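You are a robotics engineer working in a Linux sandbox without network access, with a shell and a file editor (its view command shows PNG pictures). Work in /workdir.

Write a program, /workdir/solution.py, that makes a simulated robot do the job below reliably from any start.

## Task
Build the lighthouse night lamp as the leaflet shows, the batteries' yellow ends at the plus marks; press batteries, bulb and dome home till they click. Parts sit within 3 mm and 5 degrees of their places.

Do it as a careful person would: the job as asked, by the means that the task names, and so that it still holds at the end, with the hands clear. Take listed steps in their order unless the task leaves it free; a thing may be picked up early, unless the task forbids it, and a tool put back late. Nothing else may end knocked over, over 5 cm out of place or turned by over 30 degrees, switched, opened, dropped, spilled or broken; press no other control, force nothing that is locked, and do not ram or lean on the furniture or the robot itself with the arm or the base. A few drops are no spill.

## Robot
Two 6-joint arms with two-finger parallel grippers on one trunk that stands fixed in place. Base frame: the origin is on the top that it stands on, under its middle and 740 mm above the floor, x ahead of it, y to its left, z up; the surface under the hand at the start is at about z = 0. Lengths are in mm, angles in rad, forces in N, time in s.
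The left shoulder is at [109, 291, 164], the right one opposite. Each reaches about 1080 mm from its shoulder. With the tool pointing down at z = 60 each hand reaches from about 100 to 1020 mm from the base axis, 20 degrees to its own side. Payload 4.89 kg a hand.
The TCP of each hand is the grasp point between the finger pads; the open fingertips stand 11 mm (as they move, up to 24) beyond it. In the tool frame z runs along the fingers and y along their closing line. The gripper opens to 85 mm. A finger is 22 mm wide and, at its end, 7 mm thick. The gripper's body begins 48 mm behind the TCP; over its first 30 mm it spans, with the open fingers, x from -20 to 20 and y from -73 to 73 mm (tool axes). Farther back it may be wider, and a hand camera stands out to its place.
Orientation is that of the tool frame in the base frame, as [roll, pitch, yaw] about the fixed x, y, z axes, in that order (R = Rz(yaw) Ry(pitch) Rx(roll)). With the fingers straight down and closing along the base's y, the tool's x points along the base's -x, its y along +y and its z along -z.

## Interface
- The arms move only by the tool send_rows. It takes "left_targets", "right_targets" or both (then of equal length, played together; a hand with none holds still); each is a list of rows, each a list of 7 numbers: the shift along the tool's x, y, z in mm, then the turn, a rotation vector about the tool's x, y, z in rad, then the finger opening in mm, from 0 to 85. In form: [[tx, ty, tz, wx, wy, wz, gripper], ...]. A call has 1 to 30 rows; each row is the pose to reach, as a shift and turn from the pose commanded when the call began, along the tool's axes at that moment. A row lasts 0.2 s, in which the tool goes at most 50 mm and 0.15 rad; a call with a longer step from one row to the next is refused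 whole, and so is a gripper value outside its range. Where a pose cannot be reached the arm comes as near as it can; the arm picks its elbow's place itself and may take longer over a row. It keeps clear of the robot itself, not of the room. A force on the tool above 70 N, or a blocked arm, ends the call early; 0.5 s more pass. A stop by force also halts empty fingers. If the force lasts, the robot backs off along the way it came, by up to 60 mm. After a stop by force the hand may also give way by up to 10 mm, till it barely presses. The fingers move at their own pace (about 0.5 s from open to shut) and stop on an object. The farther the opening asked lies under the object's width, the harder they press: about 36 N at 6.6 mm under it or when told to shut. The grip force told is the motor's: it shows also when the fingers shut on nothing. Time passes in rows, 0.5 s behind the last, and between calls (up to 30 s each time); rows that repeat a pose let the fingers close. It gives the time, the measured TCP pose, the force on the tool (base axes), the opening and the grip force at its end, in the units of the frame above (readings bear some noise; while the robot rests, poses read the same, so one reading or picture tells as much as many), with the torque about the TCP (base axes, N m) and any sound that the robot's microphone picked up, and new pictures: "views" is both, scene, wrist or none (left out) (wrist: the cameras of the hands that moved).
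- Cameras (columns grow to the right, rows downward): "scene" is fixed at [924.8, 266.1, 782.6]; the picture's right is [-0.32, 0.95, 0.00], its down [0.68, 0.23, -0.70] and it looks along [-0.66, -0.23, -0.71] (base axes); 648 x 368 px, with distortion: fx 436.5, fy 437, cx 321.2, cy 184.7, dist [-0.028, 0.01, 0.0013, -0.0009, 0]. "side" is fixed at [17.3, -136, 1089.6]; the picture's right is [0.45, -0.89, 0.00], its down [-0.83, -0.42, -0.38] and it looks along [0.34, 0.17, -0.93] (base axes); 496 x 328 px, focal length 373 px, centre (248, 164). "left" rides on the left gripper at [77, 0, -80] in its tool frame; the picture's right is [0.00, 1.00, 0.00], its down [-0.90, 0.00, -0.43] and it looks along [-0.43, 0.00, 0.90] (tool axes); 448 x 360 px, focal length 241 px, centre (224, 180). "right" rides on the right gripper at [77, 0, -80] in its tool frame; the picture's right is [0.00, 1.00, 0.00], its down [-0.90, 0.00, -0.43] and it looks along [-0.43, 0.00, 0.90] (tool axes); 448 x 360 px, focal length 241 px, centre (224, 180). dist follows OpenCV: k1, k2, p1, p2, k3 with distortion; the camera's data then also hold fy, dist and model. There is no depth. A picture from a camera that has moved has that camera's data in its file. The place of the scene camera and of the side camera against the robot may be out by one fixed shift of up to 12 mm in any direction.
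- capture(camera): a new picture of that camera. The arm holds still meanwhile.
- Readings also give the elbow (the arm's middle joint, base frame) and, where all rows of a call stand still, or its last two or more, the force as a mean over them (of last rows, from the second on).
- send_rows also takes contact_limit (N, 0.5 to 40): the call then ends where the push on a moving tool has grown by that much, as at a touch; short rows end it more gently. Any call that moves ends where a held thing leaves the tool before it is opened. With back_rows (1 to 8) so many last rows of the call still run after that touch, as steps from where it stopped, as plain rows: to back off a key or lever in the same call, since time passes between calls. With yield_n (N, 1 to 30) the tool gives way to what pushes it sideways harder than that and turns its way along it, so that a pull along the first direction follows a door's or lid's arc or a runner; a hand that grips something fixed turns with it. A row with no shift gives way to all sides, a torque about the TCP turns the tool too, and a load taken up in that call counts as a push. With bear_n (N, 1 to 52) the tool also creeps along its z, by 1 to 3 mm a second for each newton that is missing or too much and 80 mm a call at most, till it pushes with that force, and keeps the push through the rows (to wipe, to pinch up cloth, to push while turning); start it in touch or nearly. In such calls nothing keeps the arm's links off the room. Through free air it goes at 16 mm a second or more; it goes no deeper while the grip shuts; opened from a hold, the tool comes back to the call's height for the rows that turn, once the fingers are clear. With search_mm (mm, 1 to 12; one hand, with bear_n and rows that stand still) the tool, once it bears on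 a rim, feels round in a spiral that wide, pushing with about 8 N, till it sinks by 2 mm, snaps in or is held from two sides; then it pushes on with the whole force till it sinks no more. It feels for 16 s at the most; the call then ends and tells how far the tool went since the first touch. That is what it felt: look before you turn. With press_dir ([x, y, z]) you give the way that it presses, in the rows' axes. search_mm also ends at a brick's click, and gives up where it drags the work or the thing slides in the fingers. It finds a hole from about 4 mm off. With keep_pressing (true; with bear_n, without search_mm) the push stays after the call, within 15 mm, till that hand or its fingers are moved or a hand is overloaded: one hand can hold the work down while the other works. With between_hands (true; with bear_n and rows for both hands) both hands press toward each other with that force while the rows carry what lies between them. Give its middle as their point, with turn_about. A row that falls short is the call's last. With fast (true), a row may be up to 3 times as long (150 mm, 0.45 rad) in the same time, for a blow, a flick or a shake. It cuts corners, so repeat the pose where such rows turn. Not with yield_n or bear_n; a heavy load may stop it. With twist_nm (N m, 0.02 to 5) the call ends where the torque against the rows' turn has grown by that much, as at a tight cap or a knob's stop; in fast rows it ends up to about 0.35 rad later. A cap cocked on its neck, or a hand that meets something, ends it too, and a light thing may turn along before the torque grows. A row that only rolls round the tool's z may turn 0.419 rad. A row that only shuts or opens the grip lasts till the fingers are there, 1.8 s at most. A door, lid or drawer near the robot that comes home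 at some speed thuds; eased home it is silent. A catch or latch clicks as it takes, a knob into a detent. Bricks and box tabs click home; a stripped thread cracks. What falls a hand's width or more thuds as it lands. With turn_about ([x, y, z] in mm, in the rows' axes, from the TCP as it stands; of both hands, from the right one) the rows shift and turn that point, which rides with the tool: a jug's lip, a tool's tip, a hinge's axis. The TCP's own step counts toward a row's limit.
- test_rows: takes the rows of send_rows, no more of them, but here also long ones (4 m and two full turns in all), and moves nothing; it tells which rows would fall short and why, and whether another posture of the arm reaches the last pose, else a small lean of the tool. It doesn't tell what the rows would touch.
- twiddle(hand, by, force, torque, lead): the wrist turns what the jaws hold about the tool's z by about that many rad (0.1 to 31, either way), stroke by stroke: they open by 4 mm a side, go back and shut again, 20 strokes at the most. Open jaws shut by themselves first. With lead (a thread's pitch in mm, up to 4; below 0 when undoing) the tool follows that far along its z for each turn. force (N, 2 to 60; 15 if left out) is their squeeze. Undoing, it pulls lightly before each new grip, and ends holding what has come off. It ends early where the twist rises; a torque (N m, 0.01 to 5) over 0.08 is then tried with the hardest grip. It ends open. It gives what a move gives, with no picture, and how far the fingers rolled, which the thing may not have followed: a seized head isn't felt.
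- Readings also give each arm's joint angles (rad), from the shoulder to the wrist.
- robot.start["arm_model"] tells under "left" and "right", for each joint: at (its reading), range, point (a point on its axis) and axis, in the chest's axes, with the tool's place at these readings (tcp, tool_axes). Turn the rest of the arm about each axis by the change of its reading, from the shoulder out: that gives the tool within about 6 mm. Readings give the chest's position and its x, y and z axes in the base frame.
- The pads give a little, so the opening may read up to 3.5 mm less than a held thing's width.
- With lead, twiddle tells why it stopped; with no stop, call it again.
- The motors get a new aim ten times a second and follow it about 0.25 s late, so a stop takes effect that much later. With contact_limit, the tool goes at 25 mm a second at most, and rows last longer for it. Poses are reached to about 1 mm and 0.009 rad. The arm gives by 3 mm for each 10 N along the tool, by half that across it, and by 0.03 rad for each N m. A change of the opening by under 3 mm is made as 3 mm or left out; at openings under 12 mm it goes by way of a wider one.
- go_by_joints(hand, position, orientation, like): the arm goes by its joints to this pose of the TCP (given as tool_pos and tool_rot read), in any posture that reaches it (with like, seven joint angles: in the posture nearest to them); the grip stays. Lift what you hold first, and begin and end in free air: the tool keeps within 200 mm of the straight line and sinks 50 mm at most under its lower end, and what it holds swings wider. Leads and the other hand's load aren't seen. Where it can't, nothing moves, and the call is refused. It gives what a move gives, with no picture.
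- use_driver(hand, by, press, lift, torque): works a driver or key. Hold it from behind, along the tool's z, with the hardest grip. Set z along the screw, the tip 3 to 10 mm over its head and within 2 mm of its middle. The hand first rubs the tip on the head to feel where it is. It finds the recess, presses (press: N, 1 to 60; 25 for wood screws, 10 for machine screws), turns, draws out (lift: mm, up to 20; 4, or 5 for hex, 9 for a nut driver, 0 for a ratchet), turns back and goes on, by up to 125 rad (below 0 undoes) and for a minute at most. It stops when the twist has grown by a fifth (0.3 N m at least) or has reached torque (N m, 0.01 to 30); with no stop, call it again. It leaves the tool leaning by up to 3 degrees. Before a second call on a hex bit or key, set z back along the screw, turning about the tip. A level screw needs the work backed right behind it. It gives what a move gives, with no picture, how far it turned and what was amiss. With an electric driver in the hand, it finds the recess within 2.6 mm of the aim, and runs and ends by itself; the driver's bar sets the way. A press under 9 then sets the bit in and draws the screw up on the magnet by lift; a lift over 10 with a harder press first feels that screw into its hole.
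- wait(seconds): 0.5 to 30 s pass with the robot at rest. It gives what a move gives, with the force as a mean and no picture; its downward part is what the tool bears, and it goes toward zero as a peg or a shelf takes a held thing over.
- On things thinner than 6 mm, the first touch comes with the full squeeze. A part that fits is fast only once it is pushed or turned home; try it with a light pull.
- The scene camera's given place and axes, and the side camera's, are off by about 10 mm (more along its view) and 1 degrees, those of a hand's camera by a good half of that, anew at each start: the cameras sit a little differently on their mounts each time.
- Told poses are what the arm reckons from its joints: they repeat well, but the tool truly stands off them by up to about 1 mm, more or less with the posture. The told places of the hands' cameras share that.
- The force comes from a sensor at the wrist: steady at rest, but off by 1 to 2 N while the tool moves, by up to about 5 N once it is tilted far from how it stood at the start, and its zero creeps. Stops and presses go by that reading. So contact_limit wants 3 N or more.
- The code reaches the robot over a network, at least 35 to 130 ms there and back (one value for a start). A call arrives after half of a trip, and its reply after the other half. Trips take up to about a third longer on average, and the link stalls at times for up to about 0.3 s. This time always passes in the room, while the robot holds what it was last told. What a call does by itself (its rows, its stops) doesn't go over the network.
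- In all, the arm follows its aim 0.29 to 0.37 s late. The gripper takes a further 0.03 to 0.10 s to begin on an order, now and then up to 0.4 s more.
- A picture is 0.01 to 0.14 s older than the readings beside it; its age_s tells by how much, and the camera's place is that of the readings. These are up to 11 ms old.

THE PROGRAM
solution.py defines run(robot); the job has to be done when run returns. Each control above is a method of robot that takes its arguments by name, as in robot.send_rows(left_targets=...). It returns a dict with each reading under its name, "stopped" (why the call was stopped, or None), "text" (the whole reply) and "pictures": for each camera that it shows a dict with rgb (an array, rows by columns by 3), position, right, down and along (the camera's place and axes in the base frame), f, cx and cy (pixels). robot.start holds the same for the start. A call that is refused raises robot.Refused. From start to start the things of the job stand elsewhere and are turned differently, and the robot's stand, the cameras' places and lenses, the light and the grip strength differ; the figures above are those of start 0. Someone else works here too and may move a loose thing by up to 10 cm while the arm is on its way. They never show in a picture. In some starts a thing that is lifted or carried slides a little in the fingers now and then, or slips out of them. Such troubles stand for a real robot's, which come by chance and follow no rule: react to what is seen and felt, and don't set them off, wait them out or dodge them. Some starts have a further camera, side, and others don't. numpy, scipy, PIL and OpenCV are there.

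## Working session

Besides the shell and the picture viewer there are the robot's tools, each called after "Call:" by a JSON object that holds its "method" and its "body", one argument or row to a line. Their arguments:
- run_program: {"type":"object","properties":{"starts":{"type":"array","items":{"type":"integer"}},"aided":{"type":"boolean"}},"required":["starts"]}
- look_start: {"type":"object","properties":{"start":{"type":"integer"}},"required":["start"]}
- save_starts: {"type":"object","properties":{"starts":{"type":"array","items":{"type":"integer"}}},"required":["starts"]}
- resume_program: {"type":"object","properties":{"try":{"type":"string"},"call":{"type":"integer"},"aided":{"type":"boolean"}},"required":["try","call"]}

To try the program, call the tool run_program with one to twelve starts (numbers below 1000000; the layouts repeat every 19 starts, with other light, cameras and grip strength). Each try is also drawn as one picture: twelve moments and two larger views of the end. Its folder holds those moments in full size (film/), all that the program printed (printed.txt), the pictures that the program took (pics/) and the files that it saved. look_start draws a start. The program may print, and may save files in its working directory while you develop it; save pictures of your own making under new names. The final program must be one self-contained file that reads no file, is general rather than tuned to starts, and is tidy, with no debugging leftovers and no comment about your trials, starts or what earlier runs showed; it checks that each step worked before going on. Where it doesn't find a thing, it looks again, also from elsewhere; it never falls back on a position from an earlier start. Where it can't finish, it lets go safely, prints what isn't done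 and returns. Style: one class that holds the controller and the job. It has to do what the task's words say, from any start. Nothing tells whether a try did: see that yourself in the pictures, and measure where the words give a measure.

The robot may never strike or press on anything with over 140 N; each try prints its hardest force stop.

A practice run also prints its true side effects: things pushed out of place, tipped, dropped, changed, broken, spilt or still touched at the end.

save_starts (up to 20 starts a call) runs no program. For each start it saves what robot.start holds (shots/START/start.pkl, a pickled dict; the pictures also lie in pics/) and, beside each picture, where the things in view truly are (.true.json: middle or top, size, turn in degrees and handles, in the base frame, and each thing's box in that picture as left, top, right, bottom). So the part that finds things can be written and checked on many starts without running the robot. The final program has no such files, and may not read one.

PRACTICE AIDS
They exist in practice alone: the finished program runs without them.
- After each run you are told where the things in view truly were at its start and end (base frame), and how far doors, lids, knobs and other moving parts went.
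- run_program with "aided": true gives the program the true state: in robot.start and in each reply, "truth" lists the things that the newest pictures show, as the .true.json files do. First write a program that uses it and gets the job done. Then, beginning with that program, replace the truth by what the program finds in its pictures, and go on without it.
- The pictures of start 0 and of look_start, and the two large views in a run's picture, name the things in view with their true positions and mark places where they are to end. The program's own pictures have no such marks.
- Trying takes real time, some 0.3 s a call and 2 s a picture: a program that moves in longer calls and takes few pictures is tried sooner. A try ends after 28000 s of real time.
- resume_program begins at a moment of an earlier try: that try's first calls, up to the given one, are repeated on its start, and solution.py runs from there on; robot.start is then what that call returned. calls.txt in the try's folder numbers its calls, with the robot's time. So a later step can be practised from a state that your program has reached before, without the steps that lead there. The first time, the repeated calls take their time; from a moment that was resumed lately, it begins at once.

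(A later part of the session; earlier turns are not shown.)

```bash
cd /workdir; sed -n 420,900p solution.py
```

```text
    crown = [(8.6, 11.1), (10.7, 15), (11.2, 21), (11.7, 28), (11.1, 36), (9.0, 44), (5.4, 50), (2.3, 55.6)]
    gallery = [lathe("black", [(27.6, 8.5), (27.6, 12)]), lathe("black", [(20.8, 0), (21, 8.5)]),
               lathe("black", [(27.9, 19.6), (27.9, 20.8)], clear=True), disc("black", 25, 19.8, clear=True, hollow=True),
               lathe("black", [(13.2, 12), (13.2, 15.6)]), disc("black", 13.2, 16.6), disc("black", 4.6, 16.7)]
    tube = [lathe("glass", [(16.5, 0), (16.5, 31.8)], clear=True), disc("glass", 16.5, 31.8, clear=True, faint=True)]
    tube += [disc("glass", 13.4, z, clear=True, hollow=True, faint=True) for z in (0.1, 31.8)]
    dome = [lathe("red", [(19.2, 4.6), (19.5, 9), (19, 13), (17, 17), (12.3, 21), (4, 24.5)]),
            lathe("red", [(12.6, 0), (12.6, 4.6)]), lathe("red", [(1.7, 22), (1.7, 31.2)])]
    bulb = [lathe("yellow", [(6.95, 5.2), (6.95, 17.8), (6.2, 20.7), (4.9, 22.7), (2.9, 24.4)]),
            lathe("grey", [(3.6, 0), (4, 1.2), (4, 5.2)])]
    cell = [lathe("blue", [(6.8, 0.5), (6.8, 32.9)]), lathe("yellow", [(7.1, 32.9), (7.1, 48.4)])]
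    cradles = [shift(HOUSE_AT[0] - 25, HOUSE_AT[1] + y, 31) @ turn(Y * np.pi / 2) for y in (15.5, -15.5)]
    top = ISLAND_TOP + 120
    return [
        kind_of("battery", cell, [drum(7, 0, 50)], cradles, [(25, 14, None), (25, 50, Z)], [90 * Y, 180 * Y],
                depth=8.8, catch=4.8, centre=25, usual=[1]),
        kind_of("house", house, [block((-37, -30, 0), (37, 30, 40))], [shift(*HOUSE_AT, ISLAND_TOP)],
                [(24, 60, Y), (24, 74, X)], [90 * X, 90 * Y, 180 * Y], 2, 5.5),
        kind_of("roof", roof, slopes + [block((-8, -7, 20), (8, 7, 46))], [shift(*HOUSE_AT, ISLAND_TOP + 34)],
                [(39, 14, Y), (39, 16, X)], [90 * Y, 124 * X], 2, centre=13),
        kind_of("tree", [lathe("green", crown), lathe("brown", [(6.6, 0), (6.6, 11.1)])],
                [drum(6.6, 0, 11), drum(11.7, 11, 44), drum(8, 44, 56)], [shift(*peg, ISLAND_TOP) for peg in PEGS],
                [(29, 23.5, None), (28, 56, Z)], [90 * Y], depth=8.0, usual=[0, 1]),
        ring("widest ring", "red", 29, 0), ring("second widest ring", "white", 27, 1),
        ring("second narrowest ring", "red", 25, 2), ring("narrowest ring", "white", 23, 3),
        kind_of("gallery", gallery, [drum(21, 0, 8.5), drum(27.6, 8.5, 12), drum(13.2, 12, 16.6), drum(28, 12, 21, bore=25)],
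                [shift(*TOWER_AT, top)], [(13, 55.5, None)], [90 * Y, 180 * Y], centre=9),
        kind_of("bulb", bulb, [drum(4, 0, 5), drum(7, 5, 25)], [shift(*TOWER_AT, top + 12.4)],
                [(14, 14, None), (16.5, 14, None), (19, 14, None), (11, 14, None), (12.4, 25, Z)],
                [90 * Y], depth=4.6, catch=2.2, centre=13.5, usual=[0, 1]),
        kind_of("tube", tube, [drum(16.5, 0, 32)], [shift(*TOWER_AT, top + 12)],
                [(19, 33, None), (23, 33, None), (10, 33, None)], [90 * Y, 180 * Y], depth=4.6, usual=[0, 1]),
        kind_of("dome", dome, [drum(12.6, 0, 5), drum(19.5, 5, 18), drum(13, 18, 25), drum(2, 25, 32)],
                [shift(*TOWER_AT, top + 39.2)], [(10, 39, None)], [137 * Y], depth=4.8, catch=1.5, centre=12)]


BASE_SHAPE, BASE_SOLIDS = island()
KIT = kit()
BOARD_SOLIDS = [block((-390, -140, -BOARD_TOP), (390, 140, 0)), block((-132, -92, 0), (132, 92, 7)),
                drum(9, 0, 8, *HOLDER_AT), drum(3, 0, 8, -235, -100), drum(3, 0, 8, -170, -100)]
BOARD_SOLIDS += [block((x - 2.5, y - 10.5, 0), (x + 2.5, y + 10.5, 15)) for x in (177, 213) for y in (-57, -105)]
# Past the table's right edge stands a wall with a fire extinguisher.
ROOM_SOLIDS = [block((600, 225, -700), (1600, 600, 1500)), block((610, 50, -700), (1000, 260, 130))]
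HOLDER_SHAPE = shape_of([lathe("grey", [(9, 0), (9, 8)]), disc("grey", 9, 8), disc("black", 4.3, 8.1)])
LEAFLET_SOLIDS = [block((-4, -214, -30), (150, 214, 300))]
BOARD_SHAPE = shape_of([slab("grey", (x, x + 65), (y, y + 70), (-1, 0))
                        for x in range(-390, 390, 65) for y in range(-140, 140, 70)])
LEAFLET_SHAPE = shape_of([slab("white", (0, 2), (y, y + 70), (z, z + 74.25))
                          for y in range(-210, 210, 70) for z in np.arange(4) * 74.25])
FOOTINGS = {"roof": "house", "second widest ring": "widest ring", "second narrowest ring": "second widest ring",
            "narrowest ring": "second narrowest ring", "gallery": "narrowest ring", "bulb": "gallery", "tube": "gallery",
            "dome": "gallery"}


# ---------------------------------------------------------------------------- seeing


def likeness(colour, rgb):
    """How much pixels look like a colour: above 0 they pass for it, and 1 is a clear step."""
    red, green, blue = np.moveaxis(rgb, -1, 0) + 6
    total = red + green + blue
    if colour == "red":
        return ((red - green - 1.2 * np.maximum(green - blue, 0)) / total - 0.05) / 0.06
    if colour == "green":
        return ((green - np.maximum(red, blue)) / total - 0.01) / 0.04
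    if colour == "yellow":
        return ((green - blue - 0.7 * np.maximum(red - green, 0)) / total - 0.085) / 0.05
    if colour == "blue":
        return ((blue - red) / total - 0.11) / 0.05
    if colour == "brown":
        return (red - blue) / total / 0.04
    tint = np.abs(red - blue) / total
    if colour == "white":
        return (np.log(blue / 70) - 2.5 * tint) / 0.15
    if colour == "glass":
        return (np.log(blue / 55) - 3.5 * np.abs(red - 0.9 * blue) / total) / 0.12
    if colour == "black":
        return (np.log(190 / np.maximum(red, blue)) - 1.5 * tint) / 0.15
    return (0.085 - tint) / 0.04


def ramp(values):
    return np.clip(0.5 + 0.5 * values, 0, 1)


def project(view, points):
    """The pixels of points given in the camera's frame."""
    return points[:, :2] / np.maximum(points[:, 2:], 1) * view.focal + view.middle


def pixels_at(image, places):
    return cv2.remap(image, places.astype(np.float32), None, cv2.INTER_LINEAR, borderMode=cv2.BORDER_REPLICATE)


def cast(shape, origin, rays):
    """Where rays from one origin first meet a shape, in rays' lengths, and on which of its pieces."""
    if not len(shape.planes):
        return np.full(len(rays), np.inf), np.zeros(len(rays), int)
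    slope = rays.astype(np.float32) @ shape.planes[:, :3].T
    reach = -(shape.planes @ np.append(origin, 1).astype(np.float32)) / np.where(slope == 0, 1e-9, slope)
    enter = np.maximum.reduceat(np.where(slope < 0, reach, -np.inf), shape.firsts, axis=1)
    leave = np.minimum.reduceat(np.where(slope < 0, np.inf, reach), shape.firsts, axis=1)
    enter[(enter > leave) | (leave < 0)] = np.inf
    return enter.min(1), shape.opaque[enter.argmin(1)]


def screened(view, points, others):
    """Which points of the base frame the robot or other things hide from a view."""
    eye = view.camera[:3, 3]
    rays = points - eye
    lengths = np.linalg.norm(rays, axis=1)
    balls = view.balls[:, :3] - eye
    along = np.clip(unit(rays) @ balls.T, 0, lengths[:, None])
    hidden = ((balls ** 2).sum(1) - 2 * along * (unit(rays) @ balls.T) + along ** 2 < view.balls[:, 3] ** 2).any(1)
    for other in others + view.carried:
        middle = carry(other.frame, other.shape.middle) - eye
        nearest = np.clip(rays @ middle / lengths ** 2, 0, 1)[:, None] * rays
        near = ~hidden & (np.linalg.norm(nearest - middle, axis=1) < other.shape.radius)
        if near.any():
            reach = cast(other.shape, carry(inverse(other.frame), eye), rays[near] @ other.frame[:3, :3])[0]
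            hidden[near] = (1 - reach) * lengths[near] > 2.5
    return hidden


def outline(shape, frame, view, others, fineness=11):
    """Points on the edges that a shape shows in a view, or None if it shows too few."""
    local = inverse(view.camera) @ frame
    middle = carry(local, shape.middle)
    if middle[2] < 30:
        return None
    corners = carry(local, shape.points)
    flat = project(view, corners).astype(np.float32)
    step = np.clip(shape.radius * view.focal / middle[2], 22, 55) / fineness
    loops = [first + cv2.convexHull(flat[first:last], returnPoints=False)[:, 0] for first, last in shape.spans]
    starts, ends = np.concatenate(loops), np.concatenate([np.roll(loop, -1) for loop in loops])
    sides = flat[ends] - flat[starts]
    lengths = np.minimum(np.linalg.norm(sides, axis=1), 900) * (np.minimum(corners[starts, 2], corners[ends, 2]) > 20)
    marks = np.arange(step / 2, lengths.sum(), step)
    side = np.minimum(np.searchsorted(np.cumsum(lengths), marks), len(lengths) - 1)
    share = ((np.cumsum(lengths)[side] - marks) / (lengths[side] + 1e-9))[:, None]
    points = shape.points[starts[side]] * share + shape.points[ends[side]] * (1 - share)
    piece = np.repeat(np.arange(len(loops)), [len(loop) for loop in loops])[side]
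    normals = unit(sides[side] @ np.array([[0.0, -1.0], [1.0, 0.0]]))
    seen = carry(local, points)
    places = project(view, seen)
    beside = np.column_stack([(places + 0.6 * normals - view.middle) / view.focal, np.ones(len(places))])
    reach, behind = cast(shape, inverse(local)[:3, 3], beside @ local[:3, :3])
    open_to_view = reach > seen[:, 2] - 1.5
    keep = open_to_view & np.all((places > 4) & (places < np.array(view.image.shape[1::-1]) - 5), axis=1)
    if keep.sum() >= 8:
        keep[keep] = ~screened(view, carry(frame, points[keep]), others)
    if keep.sum() < 8:
        return None
    inner, outer = shape.colours[piece], np.where(np.isfinite(reach), shape.colours[behind], "")
    hollow = shape.hollow[piece]
    weights = np.where((inner == outer) | shape.faint[piece], 0.3, 1.0)
    return Record(points=points[keep], places=places[keep], normals=(normals * np.where(hollow, -1, 1)[:, None])[keep],
                  inner=inner[keep], outer=outer[keep], weights=weights[keep], view=view,
                  share=weights[keep].sum() / weights[open_to_view].sum())


def match(edges, reach):
    """Looks across each edge for the step of colour that it should show, up to so many pixels off."""
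    offsets = np.arange(-np.ceil(reach) - 3, np.ceil(reach) + 3.1, 0.5)
    strip = pixels_at(edges.view.image, edges.places[:, None] + offsets[:, None] * edges.normals[:, None])
    change = strip[:, 5:-3] - strip[:, 3:-5]
    light = change.mean(-1, keepdims=True)
    steps = np.sqrt(light[..., 0] ** 2 + 1.5 * ((change - light) ** 2).sum(-1)) / (strip[:, 4:-4].mean(-1) + 40)
    inside, outside, offsets = strip[:, 1:-7], strip[:, 7:-1], offsets[4:-4]
    fitting = np.ones_like(steps)
    for colour in set(edges.inner):
        chosen = edges.inner == colour
        ours, theirs = likeness(colour, inside[chosen]), likeness(colour, outside[chosen])
        stands_out = ramp(2 * (ours - theirs) - 0.4)
        stands_out[(edges.outer[chosen] == colour) | (colour in ("grey", "brown"))] = 1
        fitting[chosen] = ramp(ours + 0.5) * stands_out
    before, here, after = steps[:, :-2], steps[:, 1:-1], steps[:, 2:]
    merit = (here >= before) * (here > after) * fitting[:, 1:-1] * here ** 2 / (here ** 2 + 0.035 ** 2)
    best = (merit * np.sqrt(here) * np.exp(-0.5 * (offsets[1:-1] / (0.8 * reach)) ** 2)).argmax(1)
    row = np.arange(len(best))
    a, b, c = before[row, best], here[row, best], after[row, best]
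    edges.offsets = offsets[1:-1][best] + np.clip(0.25 * (c - a) / (2 * b - a - c + 1e-9), -0.3, 0.3)
    edges.merits = merit[row, best]
    edges.goals = edges.places + edges.offsets[:, None] * edges.normals
    return edges


def pulls(edges, frame, camera, reach):
    """Each edge's miss in pixels, its weight, and how the miss changes as the point moves (base axes)."""
    view, seen = edges.view, carry(inverse(camera) @ frame, edges.points)
    misses = ((project(view, seen) - edges.goals) * edges.normals).sum(1)
    slopes = np.column_stack([edges.normals, -(edges.normals * seen[:, :2]).sum(1) / seen[:, 2]]) * view.focal / seen[:, 2:]
    weights = edges.weights * edges.merits / (1 + (misses / (0.3 + 0.35 * reach)) ** 2) ** 2 / (0.5 + 0.2 * reach) ** 2
    return misses, weights, slopes @ camera[:3, :3].T


def support(edges):
    """The share of the edges that lie on a fitting step of colour."""
    return float(edges.weights @ (edges.merits * np.exp(-0.5 * (edges.offsets / 0.9) ** 2)) / edges.weights.sum())


def fit(shape, frame, views, others, slack, reaches=(6, 3, 2), axes=np.eye(3)):
    """Moves a shape from a first guess till its edges lie on those of the pictures.

    slack tells how far the guess may be off, along and about the three axes.
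    """
    frame, moved, stiffness = frame.copy(), np.zeros(6), np.diag(1 / np.square(slack))
    for reach in reaches:
        found = [match(edges, reach) for edges in (outline(shape, frame, view, others) for view in views) if edges]
        for _ in range(3 if found else 0):
            middle, lhs, rhs = carry(frame, shape.middle), stiffness.copy(), stiffness @ moved
            for edges in found:
                misses, weights, slopes = pulls(edges, frame, edges.view.camera, reach)
                rows = np.hstack([slopes @ axes, np.cross(carry(frame, edges.points) - middle, slopes) @ axes])
                lhs, rhs = lhs + 0.5 * rows.T @ (rows * weights[:, None]), rhs + 0.5 * rows.T @ (weights * misses)
            change = -np.linalg.solve(lhs, rhs)
            moved += change
            frame = shift(*(middle + axes @ change[:3])) @ turn(axes @ change[3:]) @ shift(*-middle) @ frame
    return judge(shape, frame, views, others)


def judge(shape, frame, views, others):
    """A pose with how well the pictures bear it out (score) and how much of it they show (shown)."""
    found = [match(edges, 2) for edges in (outline(shape, frame, view, others) for view in views) if edges]
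    shown = sum(edges.share for edges in found)
    score = sum(support(edges) * edges.share for edges in found) / max(shown, 0.4)
    return Record(frame=frame, score=score, shown=shown)


def colouring(shape, frame, views, others):
    """The share of a shape's visible faces that have their own colours in the pictures."""
    aims = np.vstack([shape.middle + share * (shape.points - shape.middle) for share in (0.3, 0.6, 0.9)])
    passes = []
    for view in views:
        eye = carry(inverse(frame), view.camera[:3, 3])
        reach, piece = cast(shape, eye, aims - eye)
        for colour in set(shape.colours):
            met = np.isfinite(reach) & (shape.colours[piece] == colour)
            if met.any():
                points = carry(frame, eye + reach[met, None] * (aims[met] - eye))
                pixels = pixels_at(view.image, project(view, carry(inverse(view.camera), points))[None])[0]
                passes += list(ramp(likeness(colour, pixels))[~screened(view, points, others)])
    return float(np.mean(passes)) if passes else 0.0


def mount_camera(shape, frame, views, lens, others, slack):
    """Fits a hand camera's mount together with the place and heading of a shape that stands level."""
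    stiffness, moved = np.diag(1 / np.square([*slack, 12, 12, 15, 0.03, 0.03, 0.03])), np.zeros(9)
    for reach in (22, 16, 12, 8, 5, 3, 2, 2):
        for view in views:
            view.camera = view.tool @ lens
        found = [match(edges, reach) for edges in (outline(shape, frame, view, others) for view in views) if edges]
        for _ in range(4):
            lhs, rhs = stiffness.copy(), stiffness @ moved
            for edges in found:
                camera, points = edges.view.tool @ lens, carry(frame, edges.points)
                misses, weights, slopes = pulls(edges, frame, camera, reach)
                rows = np.hstack([slopes[:, :2], np.cross(points - frame[:3, 3], slopes)[:, 2:], -slopes @ camera[:3, :3],
                                  -np.cross(points - camera[:3, 3], slopes) @ camera[:3, :3]])
                lhs, rhs = lhs + rows.T @ (rows * weights[:, None]), rhs + rows.T @ (weights * misses)
            change = -np.linalg.solve(lhs, rhs)
            moved += change
            frame = shift(change[0], change[1], 0) @ frame @ turn(Z * change[2])
            lens = lens @ shift(*change[3:6]) @ turn(change[6:])
    for view in views:
        view.camera = view.tool @ lens
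    return frame, lens


# ---------------------------------------------------------------------------- finding things

WORK_LOW, WORK_HIGH = np.array([-20.0, -640.0]), np.array([640.0, 640.0])


def ground(base, points):
    """The height at which a part rests on the table, the board, the base or in the bulb's holder."""
    local = carry(inverse(base), points)[..., :2]
    x, y = np.moveaxis(np.abs(local), -1, 0)
    island = 6.4 * ((x < 125) & (y < 85)) + 13.6 * ((x < 106) & (y < 72))
    return BOARD_TOP * ((x < 390) & (y < 140)) + island + HOLDER_SEAT * (np.linalg.norm(local - HOLDER_AT, axis=-1) < 6)


def on_table(base, points):
    local = carry(inverse(base), points)
    return (np.abs(local[..., 0]) < 545) & (np.abs(local[..., 1] + 20) < 330)


def covered(view, things):
    """Which pixels of a picture some things cover."""
    mask = np.zeros(view.image.shape[:2], np.uint8)
    for thing in things:
        corners = carry(inverse(view.camera) @ thing.frame, thing.shape.points)
        for first, last in thing.shape.spans:
            ahead = corners[first:last][corners[first:last, 2] > 5]
            if len(ahead) > 2:
                cv2.fillConvexPoly(mask, cv2.convexHull(np.clip(project(view, ahead), -9999, 9999).astype(np.int32)), 1)
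    return mask


def spots(kind, view, base, others, low=WORK_LOW, high=WORK_HIGH):
    """Places where a view shows a patch of a kind's colour and about its size, as (strength, place)."""
    hidden, balls = covered(view, others), carry(inverse(view.camera), view.balls[:, :3])
    for pixel, depth, radius in zip(project(view, balls), balls[:, 2], view.balls[:, 3]):
        if depth > 1.5 * radius:
            cv2.circle(hidden, np.clip(pixel, -9999, 9999).astype(int).tolist(), int(radius * view.focal / depth), 1, -1)
    free, board = cv2.dilate(hidden, np.ones((5, 5))) == 0, covered(view, [Record(shape=BOARD_SHAPE, frame=base)]) > 0
    like = likeness(kind.colour, cv2.blur(view.image, (2, 2))).astype(np.float32)
    usual = np.zeros_like(like)
    for top in (board, ~board):
        usual[top] = np.median(like[top & free]) if (top & free).any() else 0
    patches = np.clip(like - cv2.dilate(usual, np.ones((5, 5))) - 0.6, 0, 4) * ramp(like) * free
    cell, girth = 3.0, np.median(kind.size)
    grid = np.stack(np.meshgrid(np.arange(low[0], high[0], cell), np.arange(low[1], high[1], cell), [0.0]), -1)[:, :, 0]
    grid[..., 2] = (min(girth, kind.size[2]) + BOARD_TOP) / 2
    seen = carry(inverse(view.camera), grid)
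    places = project(view, seen.reshape(-1, 3)).reshape(*grid.shape[:2], 2)
    inside = np.all((places > 0) & (places < view.image.shape[1::-1]), axis=-1) & (seen[..., 2] > 40) & on_table(base, grid)
    patches = pixels_at(patches, places) * inside
    patches -= cv2.morphologyEx(patches, cv2.MORPH_OPEN, np.ones((int(1.6 * girth / cell + 4),) * 2))
    response = cv2.GaussianBlur(patches, (0, 0), 0.38 * girth / cell)
    peaks = (response == cv2.dilate(response, np.ones((int(0.6 * girth / cell + 2),) * 2))) & (response > 0.25) & inside
    return list(zip(response[peaks] * np.minimum(1, 420 / seen[peaks][:, 2]), grid[peaks]))


def showing(views, point, radius, others, most=3):
    """The views that show most of a ball, and from nearest."""
    probes, ranked = point + radius * np.array([0 * X, X, -X, Y, -Y, Z / 2]), []
    for view in views:
        seen = carry(inverse(view.camera), probes)
        pixels = project(view, seen)
        good = (seen[:, 2] > 40) & np.all((pixels > 4) & (pixels < np.array(view.image.shape[1::-1]) - 4), axis=1)
        share = np.mean(good & ~screened(view, probes, others)) if good.any() else 0
        if share >= 0.5:
            ranked.append((np.linalg.norm(seen[0]) / share ** 2, view))
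    ranked.sort(key=lambda entry: entry[0])
    return [view for cost, view in ranked[:most] if cost < 1.8 * ranked[0][0]]


def scale_of(view, point):
    """How many pixels a mm spans at a point."""
    return view.focal / max(carry(inverse(view.camera), point)[2], 40)


def slope_field(view, colour, blur):
    """For each pixel, the direction in which a picture grows more like a colour."""
    if (colour, blur) not in view.fields:
        like = cv2.GaussianBlur(likeness(colour, view.image).astype(np.float32), (0, 0), 0.8 * blur)
        slope = np.dstack(np.gradient(like)[::-1]) * blur
        near = ramp(cv2.dilate(like, np.ones((4 * blur + 1,) * 2)) + 0.5)
        view.fields[colour, blur] = slope * (near / np.sqrt((slope ** 2).sum(-1) + 0.1))[..., None]
    return view.fields[colour, blur]


def sweep(shape, frame, views, spread):
    """Slides a shape over the level to where its edges suit the pictures best: (merit, pose)."""
    scales = [scale_of(view, carry(frame, shape.middle)) for view in views]
    steps = np.linspace(-spread, spread, 2 * int(spread * min(max(scales), 0.9) / 2) + 3)
    moves = np.array([(x, y, 0) for x in steps for y in steps])
    merits = np.zeros(len(moves))
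    for view, scale in zip(views, scales):
        edges = outline(shape, frame, view, [], 6)
        for colour in set(edges.inner) - {"grey", "brown"} if edges else ():
            chosen = (edges.inner == colour) & (edges.outer != colour)
            if chosen.any():
                seen = carry(inverse(view.camera) @ frame, edges.points[chosen]) + (moves @ view.camera[:3, :3])[:, None]
                places = project(view, seen.reshape(-1, 3)).reshape(len(moves), -1, 2)
                slopes = pixels_at(slope_field(view, colour, int(scale / 0.9 + 0.6) or 1), places)
                inward = -edges.normals[chosen] * edges.weights[chosen, None] * edges.share / edges.weights.sum()
                merits += np.einsum("mpk,pk->m", slopes, inward)
    return merits.max(), shift(*moves[merits.argmax()]) @ frame


def guesses(kind, point, base, rests):
    """Poses in which a part may lie about a point: at rest on the level, or leaning off the board's edge."""
    local, size = carry(inverse(base), point), kind.size.max()
    beyond = np.abs(local[:2]) - (390, 140)
    levels = set(ground(base, point + 12 * np.array([X, -X, Y, -Y])))
    edges = np.flatnonzero((beyond > -12) & (beyond < 0.6 * size) & (beyond[::-1] < 15))
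    for rest in rests:
        upright = abs(rest[2, 2]) > 0.99
        span = 360 if not upright else 360 / kind.folds if kind.folds else 1
        for angle in np.arange(0, span, 12 if size > 70 else 18):
            lying = turn(Z * angle * DEG) @ rest
            yield from (shift(point[0], point[1], level) @ lying for level in levels)
            for k, lean in itertools.product(edges, (0.22,) if size > 45 else (0.25, 0.5)):
                axis, height = np.cross(Z, base[:3, k] * np.sign(local[k])), carry(rest, kind.centre)[2]
                yield shift(point[0], point[1], height + 5) @ turn(axis * lean) @ shift(0, 0, -height) @ lying


def spot_fit(kind, point, views, base, others, rests, spread):
    """The best pose of a part near a point."""
    swept = sorted((sweep(kind.shape, guess, views[:2], spread) for guess in guesses(kind, point, base, rests)),
                   key=lambda entry: -entry[0])
    wide = 5 * max(0.8, scale_of(views[0], point))
    return max((fit(kind.shape, frame, views, others, [4, 4, 1.5, 0.07, 0.07, 0.2], (wide, 0.6 * wide, 2, 2))
                for _, frame in swept[:4]), key=lambda found: found.score)


def candidates(kind, views, base, others, rests, wanted, **region):
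    """Poses in which the views may show parts of some kind, the best first."""
    size, found, tried = kind.size.max(), [], []
    for _, point in sorted((s for view in views for s in spots(kind, view, base, others, **region)), key=lambda s: -s[0]):
        sure = [carry(f.frame, kind.centre) for f in found if f.score > 0.62 and f.shown > 0.9]
        if len(sure) >= wanted or len(tried) >= 45:
            break
        chosen = showing(views, point, 0.4 * size, others)
        if chosen and all(np.linalg.norm((point - other)[:2]) > 4 + 0.2 * size for other in tried + sure):
            tried.append(point)
            found.append(spot_fit(kind, point, chosen, base, others, rests, 8 + 0.25 * size))
            found = [f for f in found if not any(g.score > f.score and overlap(kind, f.frame, kind, g.frame) for g in found)]
    return sorted(found, key=lambda f: -f.score)


def contains(kind, frame, points):
    """Whether any of some points lies inside a part."""
    return min(distance_to(solid, points).min() for solid in placed(frame, kind.solids)) < 0


def overlap(kind, frame, other, other_frame):
    """Whether two parts could not both be where they are thought to be."""
    return contains(other, other_frame, carry(frame, np.vstack([kind.centre, (kind.centre + kind.skin[::7, :3]) / 2])))


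def settle(kind, frame, views, base, others, spread=3.0):
    """Fits a part that lies loose; if it may be at rest on the level, it is taken to be so (rest tells how)."""
    wide = max(3.0, 1.5 * spread * scale_of(views[0], frame[:3, 3]))
    free = fit(kind.shape, frame, views, others, [spread, spread, 2, 0.15, 0.15, 0.2], (wide, 0.6 * wide, 3, 2, 2))
    middle = carry(free.frame, kind.centre)
    level = ground(base, middle)
    free.rest = None
    # The pictures tell little about how a small round part leans.
    lean, margin = (14 * DEG, 0.2) if kind.size.max() < 30 else (8 * DEG, 0.07)
    for number, rest in enumerate(kind.rests):
        if kind.folds in (0, 4) and number:
            spun = free.frame @ turn(Z * (np.arctan2(*free.frame[2, 1::-1]) - np.arctan2(*rest[2, 1::-1]))) \
                if abs(rest[2, 2]) < 0.99 else free.frame
        else:
            spun = max((free.frame @ turn(Z * np.pi * k) for k in range(1 + (kind.folds == 2))),
                       key=lambda f: f[2, :3] @ rest[2, :3])
        height = level + carry(rest, kind.centre)[2]
        if angle_between(spun[2, :3], rest[2, :3]) < lean and abs(middle[2] - height) < 4:
            flat = shift(middle[0], middle[1], height) @ swing(spun[:3, :3] @ rest[2, :3], Z) @ shift(*-middle) @ spun
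            found = fit(kind.shape, flat, views, others, [3, 3, 1e-3, 1e-4, 1e-4, 0.2], (3, 2, 2))
            if found.score > free.score - margin:
                found.rest = number
                return found
            if angle_between(spun[2, :3], rest[2, :3]) < 4 * DEG and abs(middle[2] - height) < 2.2:
                free.rest = number
    return free


def credit(kind, found, views, base, others):
    """How far a fit of a loose part is to be believed: by its edges, its colours and the way it lies."""
    points = carry(found.frame, kind.shape.points)
    sunk = -min(points[:, 2].min(), distance_to(placed(base, BOARD_SOLIDS)[0], points).min())
    looks = found.score + 0.3 * colouring(kind.shape, found.frame, views, others)
    return looks * min(1, found.shown) + 0.04 * (found.rest is not None) - 0.04 * max(0, sunk - 1.5)


def end_over_end(kind, frame):
    return frame @ shift(0, 0, kind.size[2]) @ turn(Y * np.pi)


def way_up(kind, frame, up):
    """A pose with its top end toward some direction, if the part looks the same from both ends."""
    return end_over_end(kind, frame) if kind.name == "tube" and frame[:3, 2] @ up < 0 else frame


def toppling(base, point):
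    """Where the top of a thing points that stands, or has fallen off the nearest edge of the board."""
    local = carry(inverse(base), point)[:2]
    edge = np.argmax(np.abs(local) - (390, 140))
    return 2 * Z + base[:3, edge] * np.sign(local[edge])


def fit_in_hand(kind, frame, view):
    """Fits a held part: as it was gripped, else slid along the fingers, else tipped between them."""
    axes, middle = view.tool[:3, :3], carry(frame, kind.centre)
    roll = 0.08 if kind.folds == 4 and abs(axes[:, 2] @ frame[:3, 2]) > 0.95 else 0.01
    best = Record(**vars(fit(kind.shape, frame, [view], [], [0.5, 0.3, 0.6, 0.01, 0.015, roll], (4, 3, 2), axes)), slid=False)
    for enough, margin, step, tilts, slack in ((0.72, 0.1, 2, (0,), [0.3, 0.3, 1.5, 0.01, 0.01, roll]),
```

```bash
cd /workdir; sed -n 900,1380p solution.py
```

```text
    for enough, margin, step, tilts, slack in ((0.72, 0.1, 2, (0,), [0.3, 0.3, 1.5, 0.01, 0.01, roll]),
                                               (0.48, 0.25, 4, (0, 0.15, -0.15, 0.3, -0.3), [1, 0.3, 2, 0.01, 0.08, roll])):
        if best.score < enough:
            starts = [shift(*(middle + axes[:, 2] * along)) @ turn(axes[:, 1] * tilt) @ shift(*-middle) @ frame
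                      for along in range(-12, 13, step) for tilt in tilts]
            found = max((fit(kind.shape, start, [view], [], slack, (4, 3, 2), axes) for start in starts),
                        key=lambda f: f.score - 0.012 * np.linalg.norm(carry(f.frame, kind.centre) - middle))
            if found.score > best.score + margin:
                best = Record(**vars(found), slid=True)
    return best


def misfit(kind, frame, goal):
    """How far a part is from a pose: aside, above, and in angle."""
    way = carry(frame, kind.centre) - carry(goal, kind.centre)
    angle = angle_between(frame[:3, 2], goal[:3, 2])
    if kind.folds == 2:
        angle = max(angle, abs(wrap(yaw_of(inverse(goal) @ frame), np.pi)))
    return Record(aside=np.hypot(way[0], way[1]), above=way[2], angle=angle)


def find_base(views):
    """The base's pose from the plate's blue, or None."""
    points = []
    for view in views:
        rows, columns = np.nonzero(cv2.erode(np.uint8(likeness("blue", view.image) > 2.2), np.ones((2, 2))))
        rays = np.column_stack([(np.column_stack([columns, rows]) - view.middle) / view.focal, np.ones(len(rows))])
        rays = rays @ view.camera[:3, :3].T
        points.append(view.camera[:3, 3] + rays * ((BOARD_TOP + 6.4 - view.camera[2, 3]) / np.minimum(rays[:, 2:], -0.1)))
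    bins = [np.arange(a, b, 4.0) for a, b in zip(WORK_LOW[::-1], WORK_HIGH[::-1])]
    blue = np.float32(np.histogram2d(*np.vstack(points)[:, 1::-1].T, bins)[0] > 0)
    best = (0, None)
    for yaw in np.arange(0, 180, 4) * DEG:
        stencil = np.stack(np.meshgrid(*[np.arange(-160, 161, 4.0)] * 2, [0]), -1)[:, :, 0] @ turn(Z * yaw)[:3, :3]
        plate = (np.abs(stencil[..., 0]) < 125) & (np.abs(stencil[..., 1]) < 85)
        land = (np.abs(stencil[..., 0]) < 95) & (np.abs(stencil[..., 1]) < 62)
        merits = cv2.filter2D(blue, -1, np.float32(plate * 1.3 - land * 2.0 - 0.3), borderType=cv2.BORDER_CONSTANT)
        row, column = np.unravel_index(merits.argmax(), merits.shape)
        if merits.max() > best[0]:
            best = (merits.max(), shift(*(WORK_LOW + 4.0 * np.array([column, row]) + 2), BOARD_TOP) @ turn(Z * yaw))
    if best[0] < 120:
        return None
    found = [fit(BASE_SHAPE, best[1] @ turn(Z * flip), views, [], [15, 15, 12, 0.03, 0.03, 0.06], (12, 8, 5, 3, 2))
             for flip in (0, np.pi)]
    frame = max(found, key=lambda f: f.score).frame
    return shift(frame[0, 3], frame[1, 3], BOARD_TOP) @ turn(Z * yaw_of(frame))


def find_leaflet(views, base):
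    """The pose of the leaflet, which stands behind the board and leans back."""
    guess = base @ shift(0, 169, -BOARD_TOP) @ turn(Z * np.pi / 2) @ turn(Y * 26.5 * DEG)
    sheet = shape_of([slab("white", (0, 2), (-210, 210), (0, 297))])
    tried = [fit(sheet, shift(*base[:3, 0] * aside) @ guess, views, [], [12, 25, 0.1, 0.003, 0.003, 0.04], (14, 9, 5, 3, 2))
             for aside in range(-75, 76, 25)]
    return max(tried, key=lambda found: found.score)


# ---------------------------------------------------------------------------- ways to hold things

STEEPEST = 63 * DEG
SPINS = [turn(Z * angle * DEG) for angle in range(0, 360, 15)]


def levelled(kind, frame):
    """A pose of a round part, spun about its axis so that its y is level."""
    if kind.folds not in (0, 4) or abs(frame[2, 2]) > (0.9 if kind.folds else 0.9999):
        return frame
    return frame @ turn(Z * np.arctan2(frame[2, 1], frame[2, 0]))


def alike(kind, frame):
    """All poses in which a part looks as it does in this one."""
    return [levelled(kind, frame) @ spin for spin in (SPINS[::len(SPINS) // kind.folds] if kind.folds else SPINS)]


def awkwardness(tool):
    """A cost for a tool that leans or closes askew; infinite if it leans too far."""
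    lean = np.arccos(np.clip(-tool[2, 2], -1, 1))
    return np.inf if lean > STEEPEST or abs(tool[2, 1]) > 0.35 else (lean / 0.6) ** 2 + 0.5 * lean + 6 * abs(tool[2, 1])


def grips_on(kind, frame, skews):
    """Ways to take a part as it lies, each with the tool's pose in the part's frame (local) and a cost.

    With a skew the fingers come down turned by that angle, and their closing turns the part square to them.
    """
    for number, (height, width, line) in enumerate(kind.grips[:1] if any(skews) else kind.grips):
        for closing in [spin[:3, 1] for spin in SPINS] if line is None else (line, -line):
            for tilt in np.arange(0, 360, 15) * DEG:
                along = carry(turn(closing * tilt), X if closing[2] else -Z)
                axes = pose(np.column_stack([np.cross(closing, along), closing, along]))
                cost = awkwardness(frame @ axes) + (1.0 if line is Z else 0.15 * number)
                lean = (frame @ axes)[2, 0]
                for inset, skew in itertools.product((11, 8.5, 7, 5.5, 4), skews) if np.isfinite(cost) else ():
                    # A leaning finger reaches lowest with one corner of its pad.
                    corner = np.sign(lean) * (PAD_HALF_WIDTH - inset) * (abs(lean) > 0.2)
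                    span = width * np.cos(skew) + min(kind.size[2], 2 * PAD_HALF_WIDTH + width) * abs(np.sin(skew))
                    for aside in {0, corner, *((6.5, -6.5) if inset < 6 else ())}:
                        yield Record(local=shift(0, 0, height) @ axes @ shift(aside, 0, inset - fingertip(width)), width=width,
                                     span=span, skew=skew, cost=cost + 0.08 * (11 - inset) + 0.06 * abs(aside) + abs(skew))


def grip_pose(kind, frame, grip):
    """Where the tool has to be for a grip on a part."""
    middle = carry(frame, kind.centre)
    return shift(*middle) @ turn(Z * grip.skew) @ shift(*-middle) @ frame @ grip.local


# ---------------------------------------------------------------------------- the job

SURE, LIKELY = 0.6, 0.42
LOOKOUTS = np.array([(390, -370, 10), (170, -170, 10), (230, 380, 10)])
HOVER, BACK = 45.0, 55.0
# Where a part is tried round its seat: toward the camera, in which way the pictures tell least, and along the closing line.
PROBES = sorted(((0.9 * column + 0.45 * (row % 2), 0.78 * row) for column in range(-4, 5) for row in range(-2, 3)),
                key=lambda probe: np.hypot(probe[0] - 0.4, 1.5 * probe[1]))[:24]


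class LampBuilder:
    """Finds the kit's parts with the hand cameras and puts the lamp together."""

    def __init__(self, robot):
        self.robot, self.reading = robot, robot.start
        self.opening = {side: OPEN for side in SIDES}
        self.gain = {side: np.ones(3, np.float32) for side in SIDES}
        self.lens = {}
        for side in SIDES:
            shot = robot.start["pictures"][side]
            camera = pose(np.column_stack([shot["right"], shot["down"], shot["along"]]), shot["position"])
            self.lens[side] = inverse(self.tool(side)) @ pose(Rotation.from_matrix(camera[:3, :3]).as_matrix(), camera[:3, 3])
        self.base = self.leaflet = self.holder = self.held = None
        self.parts = [Record(kind=kind, shape=kind.shape, frame=None, rest=None, place=None, near=None, pointed=0 * Z,
                             staged=False, doubtful=False, clicked=False, presses=0, attempts=0)
                      for kind in KIT for _ in kind.places]
        self.shunned, self.heard_click, self.attempts, self.bumps = [], False, 0, 0

    # ------------------------------------------------------------------------ what is where

    def lying(self, without=None):
        """The parts whose places are known and that no hand holds."""
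        return [part for part in self.parts
                if part.frame is not None and part is not without and not (self.held and self.held.part is part)]

    def known(self, without=None):
        """The things that may hide others."""
        fixed = [Record(shape=BASE_SHAPE, frame=self.base), Record(shape=LEAFLET_SHAPE, frame=self.leaflet)]
        return fixed + self.lying(without)

    def obstacles(self, without=None):
        if self.base is None:
            return [block((250, -700, 0), (800, 700, 270))]
        solids = placed(self.base, ROOM_SOLIDS + BOARD_SOLIDS + BASE_SOLIDS) + placed(self.leaflet, LEAFLET_SOLIDS)
        return solids + [solid for part in self.lying(without) for solid in placed(part.frame, part.kind.solids)]

    def load(self, side):
        """What a hand holds, as balls in the tool frame."""
        if not self.held or self.held.side != side:
            return np.zeros((0, 4))
        points = carry(self.held.local, self.held.part.kind.skin[::3, :3])
        return np.column_stack([points, np.ones(len(points))])

    # ------------------------------------------------------------------------ looking

    def picture(self, side):
        """A view from a hand's camera, with the parts of the robot that may stand in it."""
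        self.send(side, [self.tool(side)], views="wrist")
        shot, tool, hand = self.reading["pictures"][side], self.tool(side), hand_balls(self.width(side))
        hand = hand[(hand[:, 0] < 30) & (hand[:, 2] > -110)]
        balls = [MAST, self.body_balls(OTHER[side]), self.body_balls(side)[:np.sum(LINK_OF < 4)],
                 np.column_stack([carry(tool, hand[:, :3]), hand[:, 3] + 1.2])]
        balls += [beads(SHOULDER * flip * [1, 1, 0], SHOULDER * flip, 7, 70) for flip in MIRROR.values()]
        image = cv2.GaussianBlur(shot["rgb"].astype(np.float32), (0, 0), 0.6) * self.gain[side]
        view = Record(image=image, side=side, tool=tool, camera=tool @ self.lens[side], focal=shot["f"],
                      middle=np.array([shot["cx"], shot["cy"]]) - 0.5, balls=np.vstack(balls), fields={}, carried=[])
        return view

    def get_bearings(self, side):
        """Finds the base, and with it how one hand's camera sits and what it takes for grey; gives the views."""
        views, rough = [], None
        for y in (0, 220, -220):
            views += filter(None, [self.look_at((300, y, 20), 400, 75 * DEG, sides=[side], screens=False)])
            rough = find_base(views) if views else None
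            if rough is not None:
                break
        if rough is None:
            raise RuntimeError("the lamp's base is nowhere to be seen")
        if self.base is None:
            self.base, self.leaflet = rough, find_leaflet(views, rough).frame
        for azimuth, distance, elevation in ((180, 215, 65), (90, 235, 60), (270, 190, 75)):
            views.append(self.look_at(carry(rough, 16 * Z), distance, elevation * DEG, sides=[side], azimuth=azimuth * DEG))
        for spot in LOOKOUTS:
            views.append(self.look_at(spot * MIRROR[side], 330, 78 * DEG, sides=[side], screens=False))
        views = list(filter(None, views))
        self.base, self.lens[side] = mount_camera(BASE_SHAPE, rough, views, self.lens[side], [], [20, 20, 0.1])
        if judge(BASE_SHAPE, self.base, views, []).score < LIKELY:
            raise RuntimeError(f"the {side} hand's camera does not show the base clearly")
        rock = carry(self.base, [(x, y, ISLAND_TOP) for x in range(-30, 0, 5) for y in range(-40, 60, 8)])
        grey = np.median(np.vstack([pixels_at(view.image, project(view, carry(inverse(view.camera), rock))[None])[0]
                                    for view in showing(views, rock.mean(0), 40, [])]), 0)
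        self.gain[side] = np.float32(grey.mean() / grey)
        for view in views:
            view.image *= self.gain[side]
        return views

    def identify(self, views, least, tumbled=False, **region):
        """Looks for the parts whose places are not known; tells whether all are known now."""
        for kind in KIT:
            missing = [part for part in self.parts if part.kind is kind and part.frame is None]
            rests = kind.rests if tumbled else [kind.rests[k] for k in kind.usual]
            found = candidates(kind, views, self.base, self.known(), rests, len(missing), **region) if missing else []
            for candidate in found:
                if missing and candidate.score >= least and self.has_room(kind, candidate.frame):
                    part = missing.pop()
                    up = toppling(self.base, candidate.frame[:3, 3]) + 4 * part.pointed
                    part.frame, part.rest = way_up(kind, candidate.frame, up), None
        return all(part.frame is not None for part in self.parts)

    def has_room(self, kind, frame, without=None):
        """Whether a part could be in a pose; of built parts, which nest, only its middle has to keep out."""
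        middle = carry(frame, kind.centre)
        taken = any(overlap(kind, frame, part.kind, part.frame) if part.place is None else
                    part.kind.name not in ("bulb", "house") and contains(part.kind, part.frame, middle)
                    for part in self.lying(without))
        return on_table(self.base, middle) and not taken

    def comb(self, views):
        """Looks over the whole table from nearer, till all parts are known."""
        rows = [[(x, y, 10) for y in range(-480, 481, 160)][::1 - 2 * (k % 2)] for k, x in enumerate((140, 300, 450))]
        for spot in itertools.chain(*rows):
            view = self.look_at(spot, 240, 72 * DEG, screens=False)
            if view:
                views.append(view)
                if self.identify([view], SURE, tumbled=True):
                    return True
        return self.identify(views, LIKELY, tumbled=True)

    def survey(self):
        """Finds the base, the leaflet and all parts."""
        for side in SIDES:
            self.line(side, shift(0, 0, max(0, 380 - self.tool(side)[2, 3])) @ self.tool(side), 42)
        views, first = self.get_bearings("left"), self.base
        views += self.get_bearings("right")
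        self.base = blend(first, self.base, 0.5)
        self.leaflet, place = find_leaflet(views, self.base).frame, shift(*HOLDER_AT, 0)
        seen = showing(views, (self.base @ place)[:3, 3], 9, self.known(), 4)
        found = fit(HOLDER_SHAPE, self.base @ place, seen, [], [3, 3, 1e-3, 1e-4, 1e-4, 1e-4], (4, 3, 2))
        self.holder = Record(shape=HOLDER_SHAPE, frame=found.frame, place=inverse(self.base) @ found.frame)
        return self.identify(views, SURE) or self.identify(views, LIKELY) or self.comb(views)

    def seek(self, part, near):
        """Finds a part that is no longer where it was."""
        part.pointed = 0 * Z if part.frame is None else part.frame[:3, 2]
        part.frame, views = None, []
        region = dict(low=np.maximum(near[:2] - 190, WORK_LOW), high=np.minimum(near[:2] + 190, WORK_HIGH))
        for elevation in (78, 62, 62):
            view = self.look_at((near[0], near[1], 15), 290, elevation * DEG, unlike=views, screens=False)
            views += [view] if view else []
            if view and self.identify(views, SURE if len(views) < 3 else LIKELY, tumbled=True, **region):
                return
        if not self.comb(views) and part.frame is None:
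            raise RuntimeError(f"the {part.kind.name} is nowhere to be seen")

    def refit(self, part, views, thorough):
        """Brings a loose part's pose up to date; tells whether the views show it about there."""
        kind, others = part.kind, self.known(part)
        starts = [part.frame]
        if thorough:
            starts.append(spot_fit(kind, carry(part.frame, kind.centre), views, self.base, others, kind.rests, 12).frame)
            starts += [end_over_end(kind, start) for start in starts if kind.name == "bulb"]
        found = max((settle(kind, start, views, self.base, others) for start in starts),
                    key=lambda f: credit(kind, f, views, self.base, others) + self.has_room(kind, f.frame, part))
        if found.score < LIKELY or not self.has_room(kind, found.frame, part):
            return False
        part.frame, part.rest = way_up(kind, found.frame, part.frame[:3, 2]), found.rest
        return True

    def locate(self, part):
        """Finds exactly how a loose part and its neighbours lie now; gives the views of it."""
        for _ in range(4):
            if part.frame is None:
                self.seek(part, self.base[:3, 3] if part.near is None else part.near)
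            middle, views = carry(part.frame, part.kind.centre), []
            # A small part needs a third view; and after a failure, other views may show what these have missed.
            for elevation in (64, 48, 55)[:2 + (part.kind.name == "bulb" or part.attempts > 3)]:
                view = self.look_at(middle, 110 + 0.9 * part.kind.size.max(), elevation * DEG, unlike=views, without=part)
                views += [view] if view else []
            if views and self.refit(part, views, True):
                if self.check_neighbours(part, views):
                    return views
            else:
                self.seek(part, middle)
        raise RuntimeError(f"the {part.kind.name} cannot be made out")

    def check_neighbours(self, part, views):
        """Follows up the loose parts near one; tells whether they all were where they were thought to be."""
        for other in self.lying(part):
            middle = carry(other.frame, other.kind.centre)
            if other.place is None and np.linalg.norm(middle - part.frame[:3, 3]) < 150:
                seen = showing(views, middle, 0.4 * other.kind.size.max(), self.known(other))
                if seen and judge(other.shape, other.frame, seen, self.known(other)).shown > 0.8 \
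                        and not (self.refit(other, seen, False) or self.refit(other, seen, True)):
                    self.seek(other, middle)
                    return np.linalg.norm(carry(other.frame, other.kind.centre) - middle) < 10
        return True

    # ------------------------------------------------------------------------ moving

    def tool(self, side):
        angles = Rotation.from_euler("xyz", self.reading[side + "_tool_rot"])
        return pose(angles.as_matrix(), self.reading[side + "_tool_pos"])

    def joints(self, side):
        return np.delete(self.reading[side + "_joint angles"], 2)

    def width(self, side):
        return self.reading[side + "_gripper_width"]

    def rows(self, side, poses):
        """Poses of the base frame as rows; the turns run on past a half turn."""
        now, rows, last = self.tool(side), [], np.zeros(3)
        for goal in poses:
            spin = turn_between(now, goal)
            last = min(spin, spin - 2 * np.pi * unit(spin), key=lambda v: np.linalg.norm(v - last))
            rows.append([*carry(inverse(now), goal[:3, 3]).tolist(), *last.tolist(), self.opening[side]])
        return {side + "_targets": rows}

    def send(self, side, poses, opening=None, **options):
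        """Plays poses as the rows of one call; gives the reason if it was stopped."""
        if opening is not None:
            self.opening[side] = float(np.clip(opening, 0, OPEN))
        try:
            self.reading = self.robot.send_rows(**self.rows(side, poses), **options)
        except self.robot.Refused as refusal:
            return str(refusal)
        self.heard_click |= bool(re.search(r"heard:.*(snap|click)", self.reading["text"]))
        return self.reading["stopped"]

    def in_reach(self, side, poses):
        """Asks the robot whether it would follow these poses."""
        try:
            answer = self.robot.test_rows(**self.rows(side, poses))["text"]
        except self.robot.Refused:
            return True
        return "fall short" not in answer

    def play(self, side, poses, stride=42.0, **options):
        """Follows a fine string of poses in rows as long as allowed; gives the reason if it was stopped."""
        rows, last = [], self.tool(side)
        for here, then in zip(poses, list(poses[1:]) + [None]):
            if then is None or np.linalg.norm(then[:3, 3] - last[:3, 3]) > stride \
                    or np.linalg.norm(turn_between(last, then)) > 0.13:
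                rows.append(here)
                last = here
        for first in range(0, len(rows), 22):
            batch = rows[first:first + 22]
            stopped = self.send(side, batch, **options)
            if stopped:
                return stopped
            miss = inverse(self.tool(side)) @ batch[-1]
            if np.linalg.norm(miss[:3, 3]) > 7 or np.trace(miss[:3, :3]) < 1 + 2 * np.cos(0.02):
                return "fell short"
        return None

    def line(self, side, goal, stride=25.0, **options):
        return self.play(side, glide(self.tool(side), goal, min(stride / 3, 4.0))[1:], stride, **options)

    def trim(self, side, goal):
        """Takes out what a move has left of its error."""
        for _ in range(3):
            now = self.tool(side)
            if np.linalg.norm(now[:3, 3] - goal[:3, 3]) < 0.45:
                break
            self.send(side, [pose(now[:3, :3], goal[:3, 3])])

    def set_fingers(self, side, opening):
        self.send(side, [self.tool(side)] * 2, opening)

    def body_balls(self, side):
        """The whole of one arm as balls in the base frame."""
        tools, arm = arm_at(side, self.joints(side))
        hand = np.vstack([hand_balls(self.width(side)), self.load(side)])
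        return np.vstack([np.column_stack([arm[0], ARM_RADII]), np.column_stack([carry(tools[0], hand[:, :3]), hand[:, 3]])])

    def scene(self, side, without=None, parked=True):
        """What one arm must keep clear of, with the other arm where it parks or where it is."""
        other = OTHER[side]
        if parked:
            tools, arm = arm_at(other, PARKED)
            hand = beads(carry(tools[0], (0, 0, -120)), tools[0][:3, 3], 3, 100)
            balls = np.vstack([np.column_stack([arm[0], ARM_RADII]), hand])
        else:
            balls = self.body_balls(other)
        return Record(solids=self.obstacles(without), arm=balls)

    def route(self, side, goal, scene, spare):
        """Postures that lead to the goal posture with room to spare, or None."""
        start, opening, load = self.joints(side), self.width(side), self.load(side)
        room = np.minimum([14, spare], clearance(side, [start, goal], opening, scene, load).min(0) - 1.5)

        def passable(a, b):
            way = between(a, b)
            return all(np.all(clearance(side, way[k::4], opening, scene, load) >= room) for k in (2, 0, 1, 3) if len(way) > k)

        if passable(start, goal):
            return [start, goal]
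        ends = arm_at(side, [start, goal])[0]
        for height in (130, 190, 260, 340, 430):
            for back in (0, 70):
                vias = []
                for end in ends:
                    place = (end @ shift(0, 0, -back))[:3, 3]
                    vias.append(joints_for(side, pose(end[:3, :3], (place[0], place[1], max(place[2], height)))))
                for chosen in (vias[:1], vias[1:], vias):
                    path = [start, *chosen, goal]
                    if all(q is not None for q in chosen) and all(passable(a, b) for a, b in zip(path, path[1:])):
                        return path
        return grow_path(start, goal, passable)

    def travel(self, side, goal):
        """Takes an arm to a posture through free air; tells whether it got there."""
        if goal is not PARKED:
            self.park(OTHER[side])
        scene = self.scene(side, parked=False)
        for spare in (4, 25):
            path = self.route(side, goal, scene, spare)
            if path is None:
                continue
            legs = [between(a, b, 0.005) for a, b in zip(path, path[1:]) if np.abs(a - b).max() > 0.004]
            if legs and clearance(side, np.vstack(legs)[::12], self.width(side), scene)[:, 1].min() < 25:
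                marks = np.vstack([leg[np.linspace(0, len(leg) - 1, 28 // len(legs) + 1).astype(int)[1:]] for leg in legs])
                if not self.in_reach(side, arm_at(side, marks)[0]):
                    continue
            for leg in legs:
                stopped = self.play(side, arm_at(side, leg)[0][1:])
                if stopped:
                    if re.search("force|blocked", stopped):
                        self.recoil(side, leg)
                    return False
            return np.abs(self.joints(side) - goal).max() < 0.04
        return False

    def recoil(self, side, leg):
        """Goes back along a way on which the arm has met something."""
        here = np.abs(leg - self.joints(side)).max(1).argmin()
        self.play(side, arm_at(side, leg[max(0, here - 70):here + 1][::-1])[0], 20)
        self.bumps += 1
        if self.bumps > 2:
            raise RuntimeError("the arms keep meeting something that the cameras have not shown")

    def park(self, side):
        if np.abs(self.joints(side) - PARKED).max() > 0.04 and not any(self.travel(side, PARKED) for _ in range(3)):
            raise RuntimeError(f"the {side} arm cannot get out of the way")

    def effort(self, side, joints):
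        """A measure of how long it takes to get to a posture."""
        way = np.abs(joints - self.joints(side)) * [1, 1, 1, 0.6, 0.6, 0.35]
        return way.max() + 0.8 * (np.abs(self.joints(OTHER[side]) - PARKED).max() > 0.04)

    def vantages(self, target, distance, elevation, sides=SIDES, azimuth=None, unlike=(), without=None, screens=True):
        """Postures from which a hand's camera has a free sight of a point, the best first."""
        found = []
        for side, far, tilt, around in itertools.product(sides, (1, 1.25, 1.6), (0, 12, -12, 25, -25), range(0, 360, 15)):
            if not 25 * DEG <= elevation + tilt * DEG <= 91 * DEG:
                continue
            camera = viewpoint(target, distance * far, around * DEG, elevation + tilt * DEG)
            joints = joints_for(side, camera @ inverse(self.lens[side]))
            if joints is not None:
                cost = 0.5 * self.effort(side, joints) + 3 * (far - 1) + abs(tilt) / 35
                cost += sum(4 * max(0.0, 0.8 - angle_between(camera[:3, 2], view.camera[:3, 2])) for view in unlike)
                cost += 0 if azimuth is None else 2 * abs(wrap(around * DEG - azimuth))
                found.append((cost, side, joints, camera[:3, 3]))
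        scenes = {side: self.scene(side) for side in sides}
        walls = COLUMN["left"] + COLUMN["right"]
        if screens:
            walls = walls + [solid for solid in self.obstacles(without) if top_of(solid) > target[2] + 8]
        share = np.linspace(0.12, 0.95, 25)
        for room in (14, 2):
            for _, side, joints, eye in sorted(found, key=lambda f: f[0]):
                gaps = clearance(side, joints, OPEN, scenes[side])[0]
                if gaps[0] >= 15 and gaps[1] >= room and not self.is_shunned(side, arm_at(side, joints)[0][0]):
                    sight, spread = target + share[:, None] * (eye - target), 20 * (1 - share)
```

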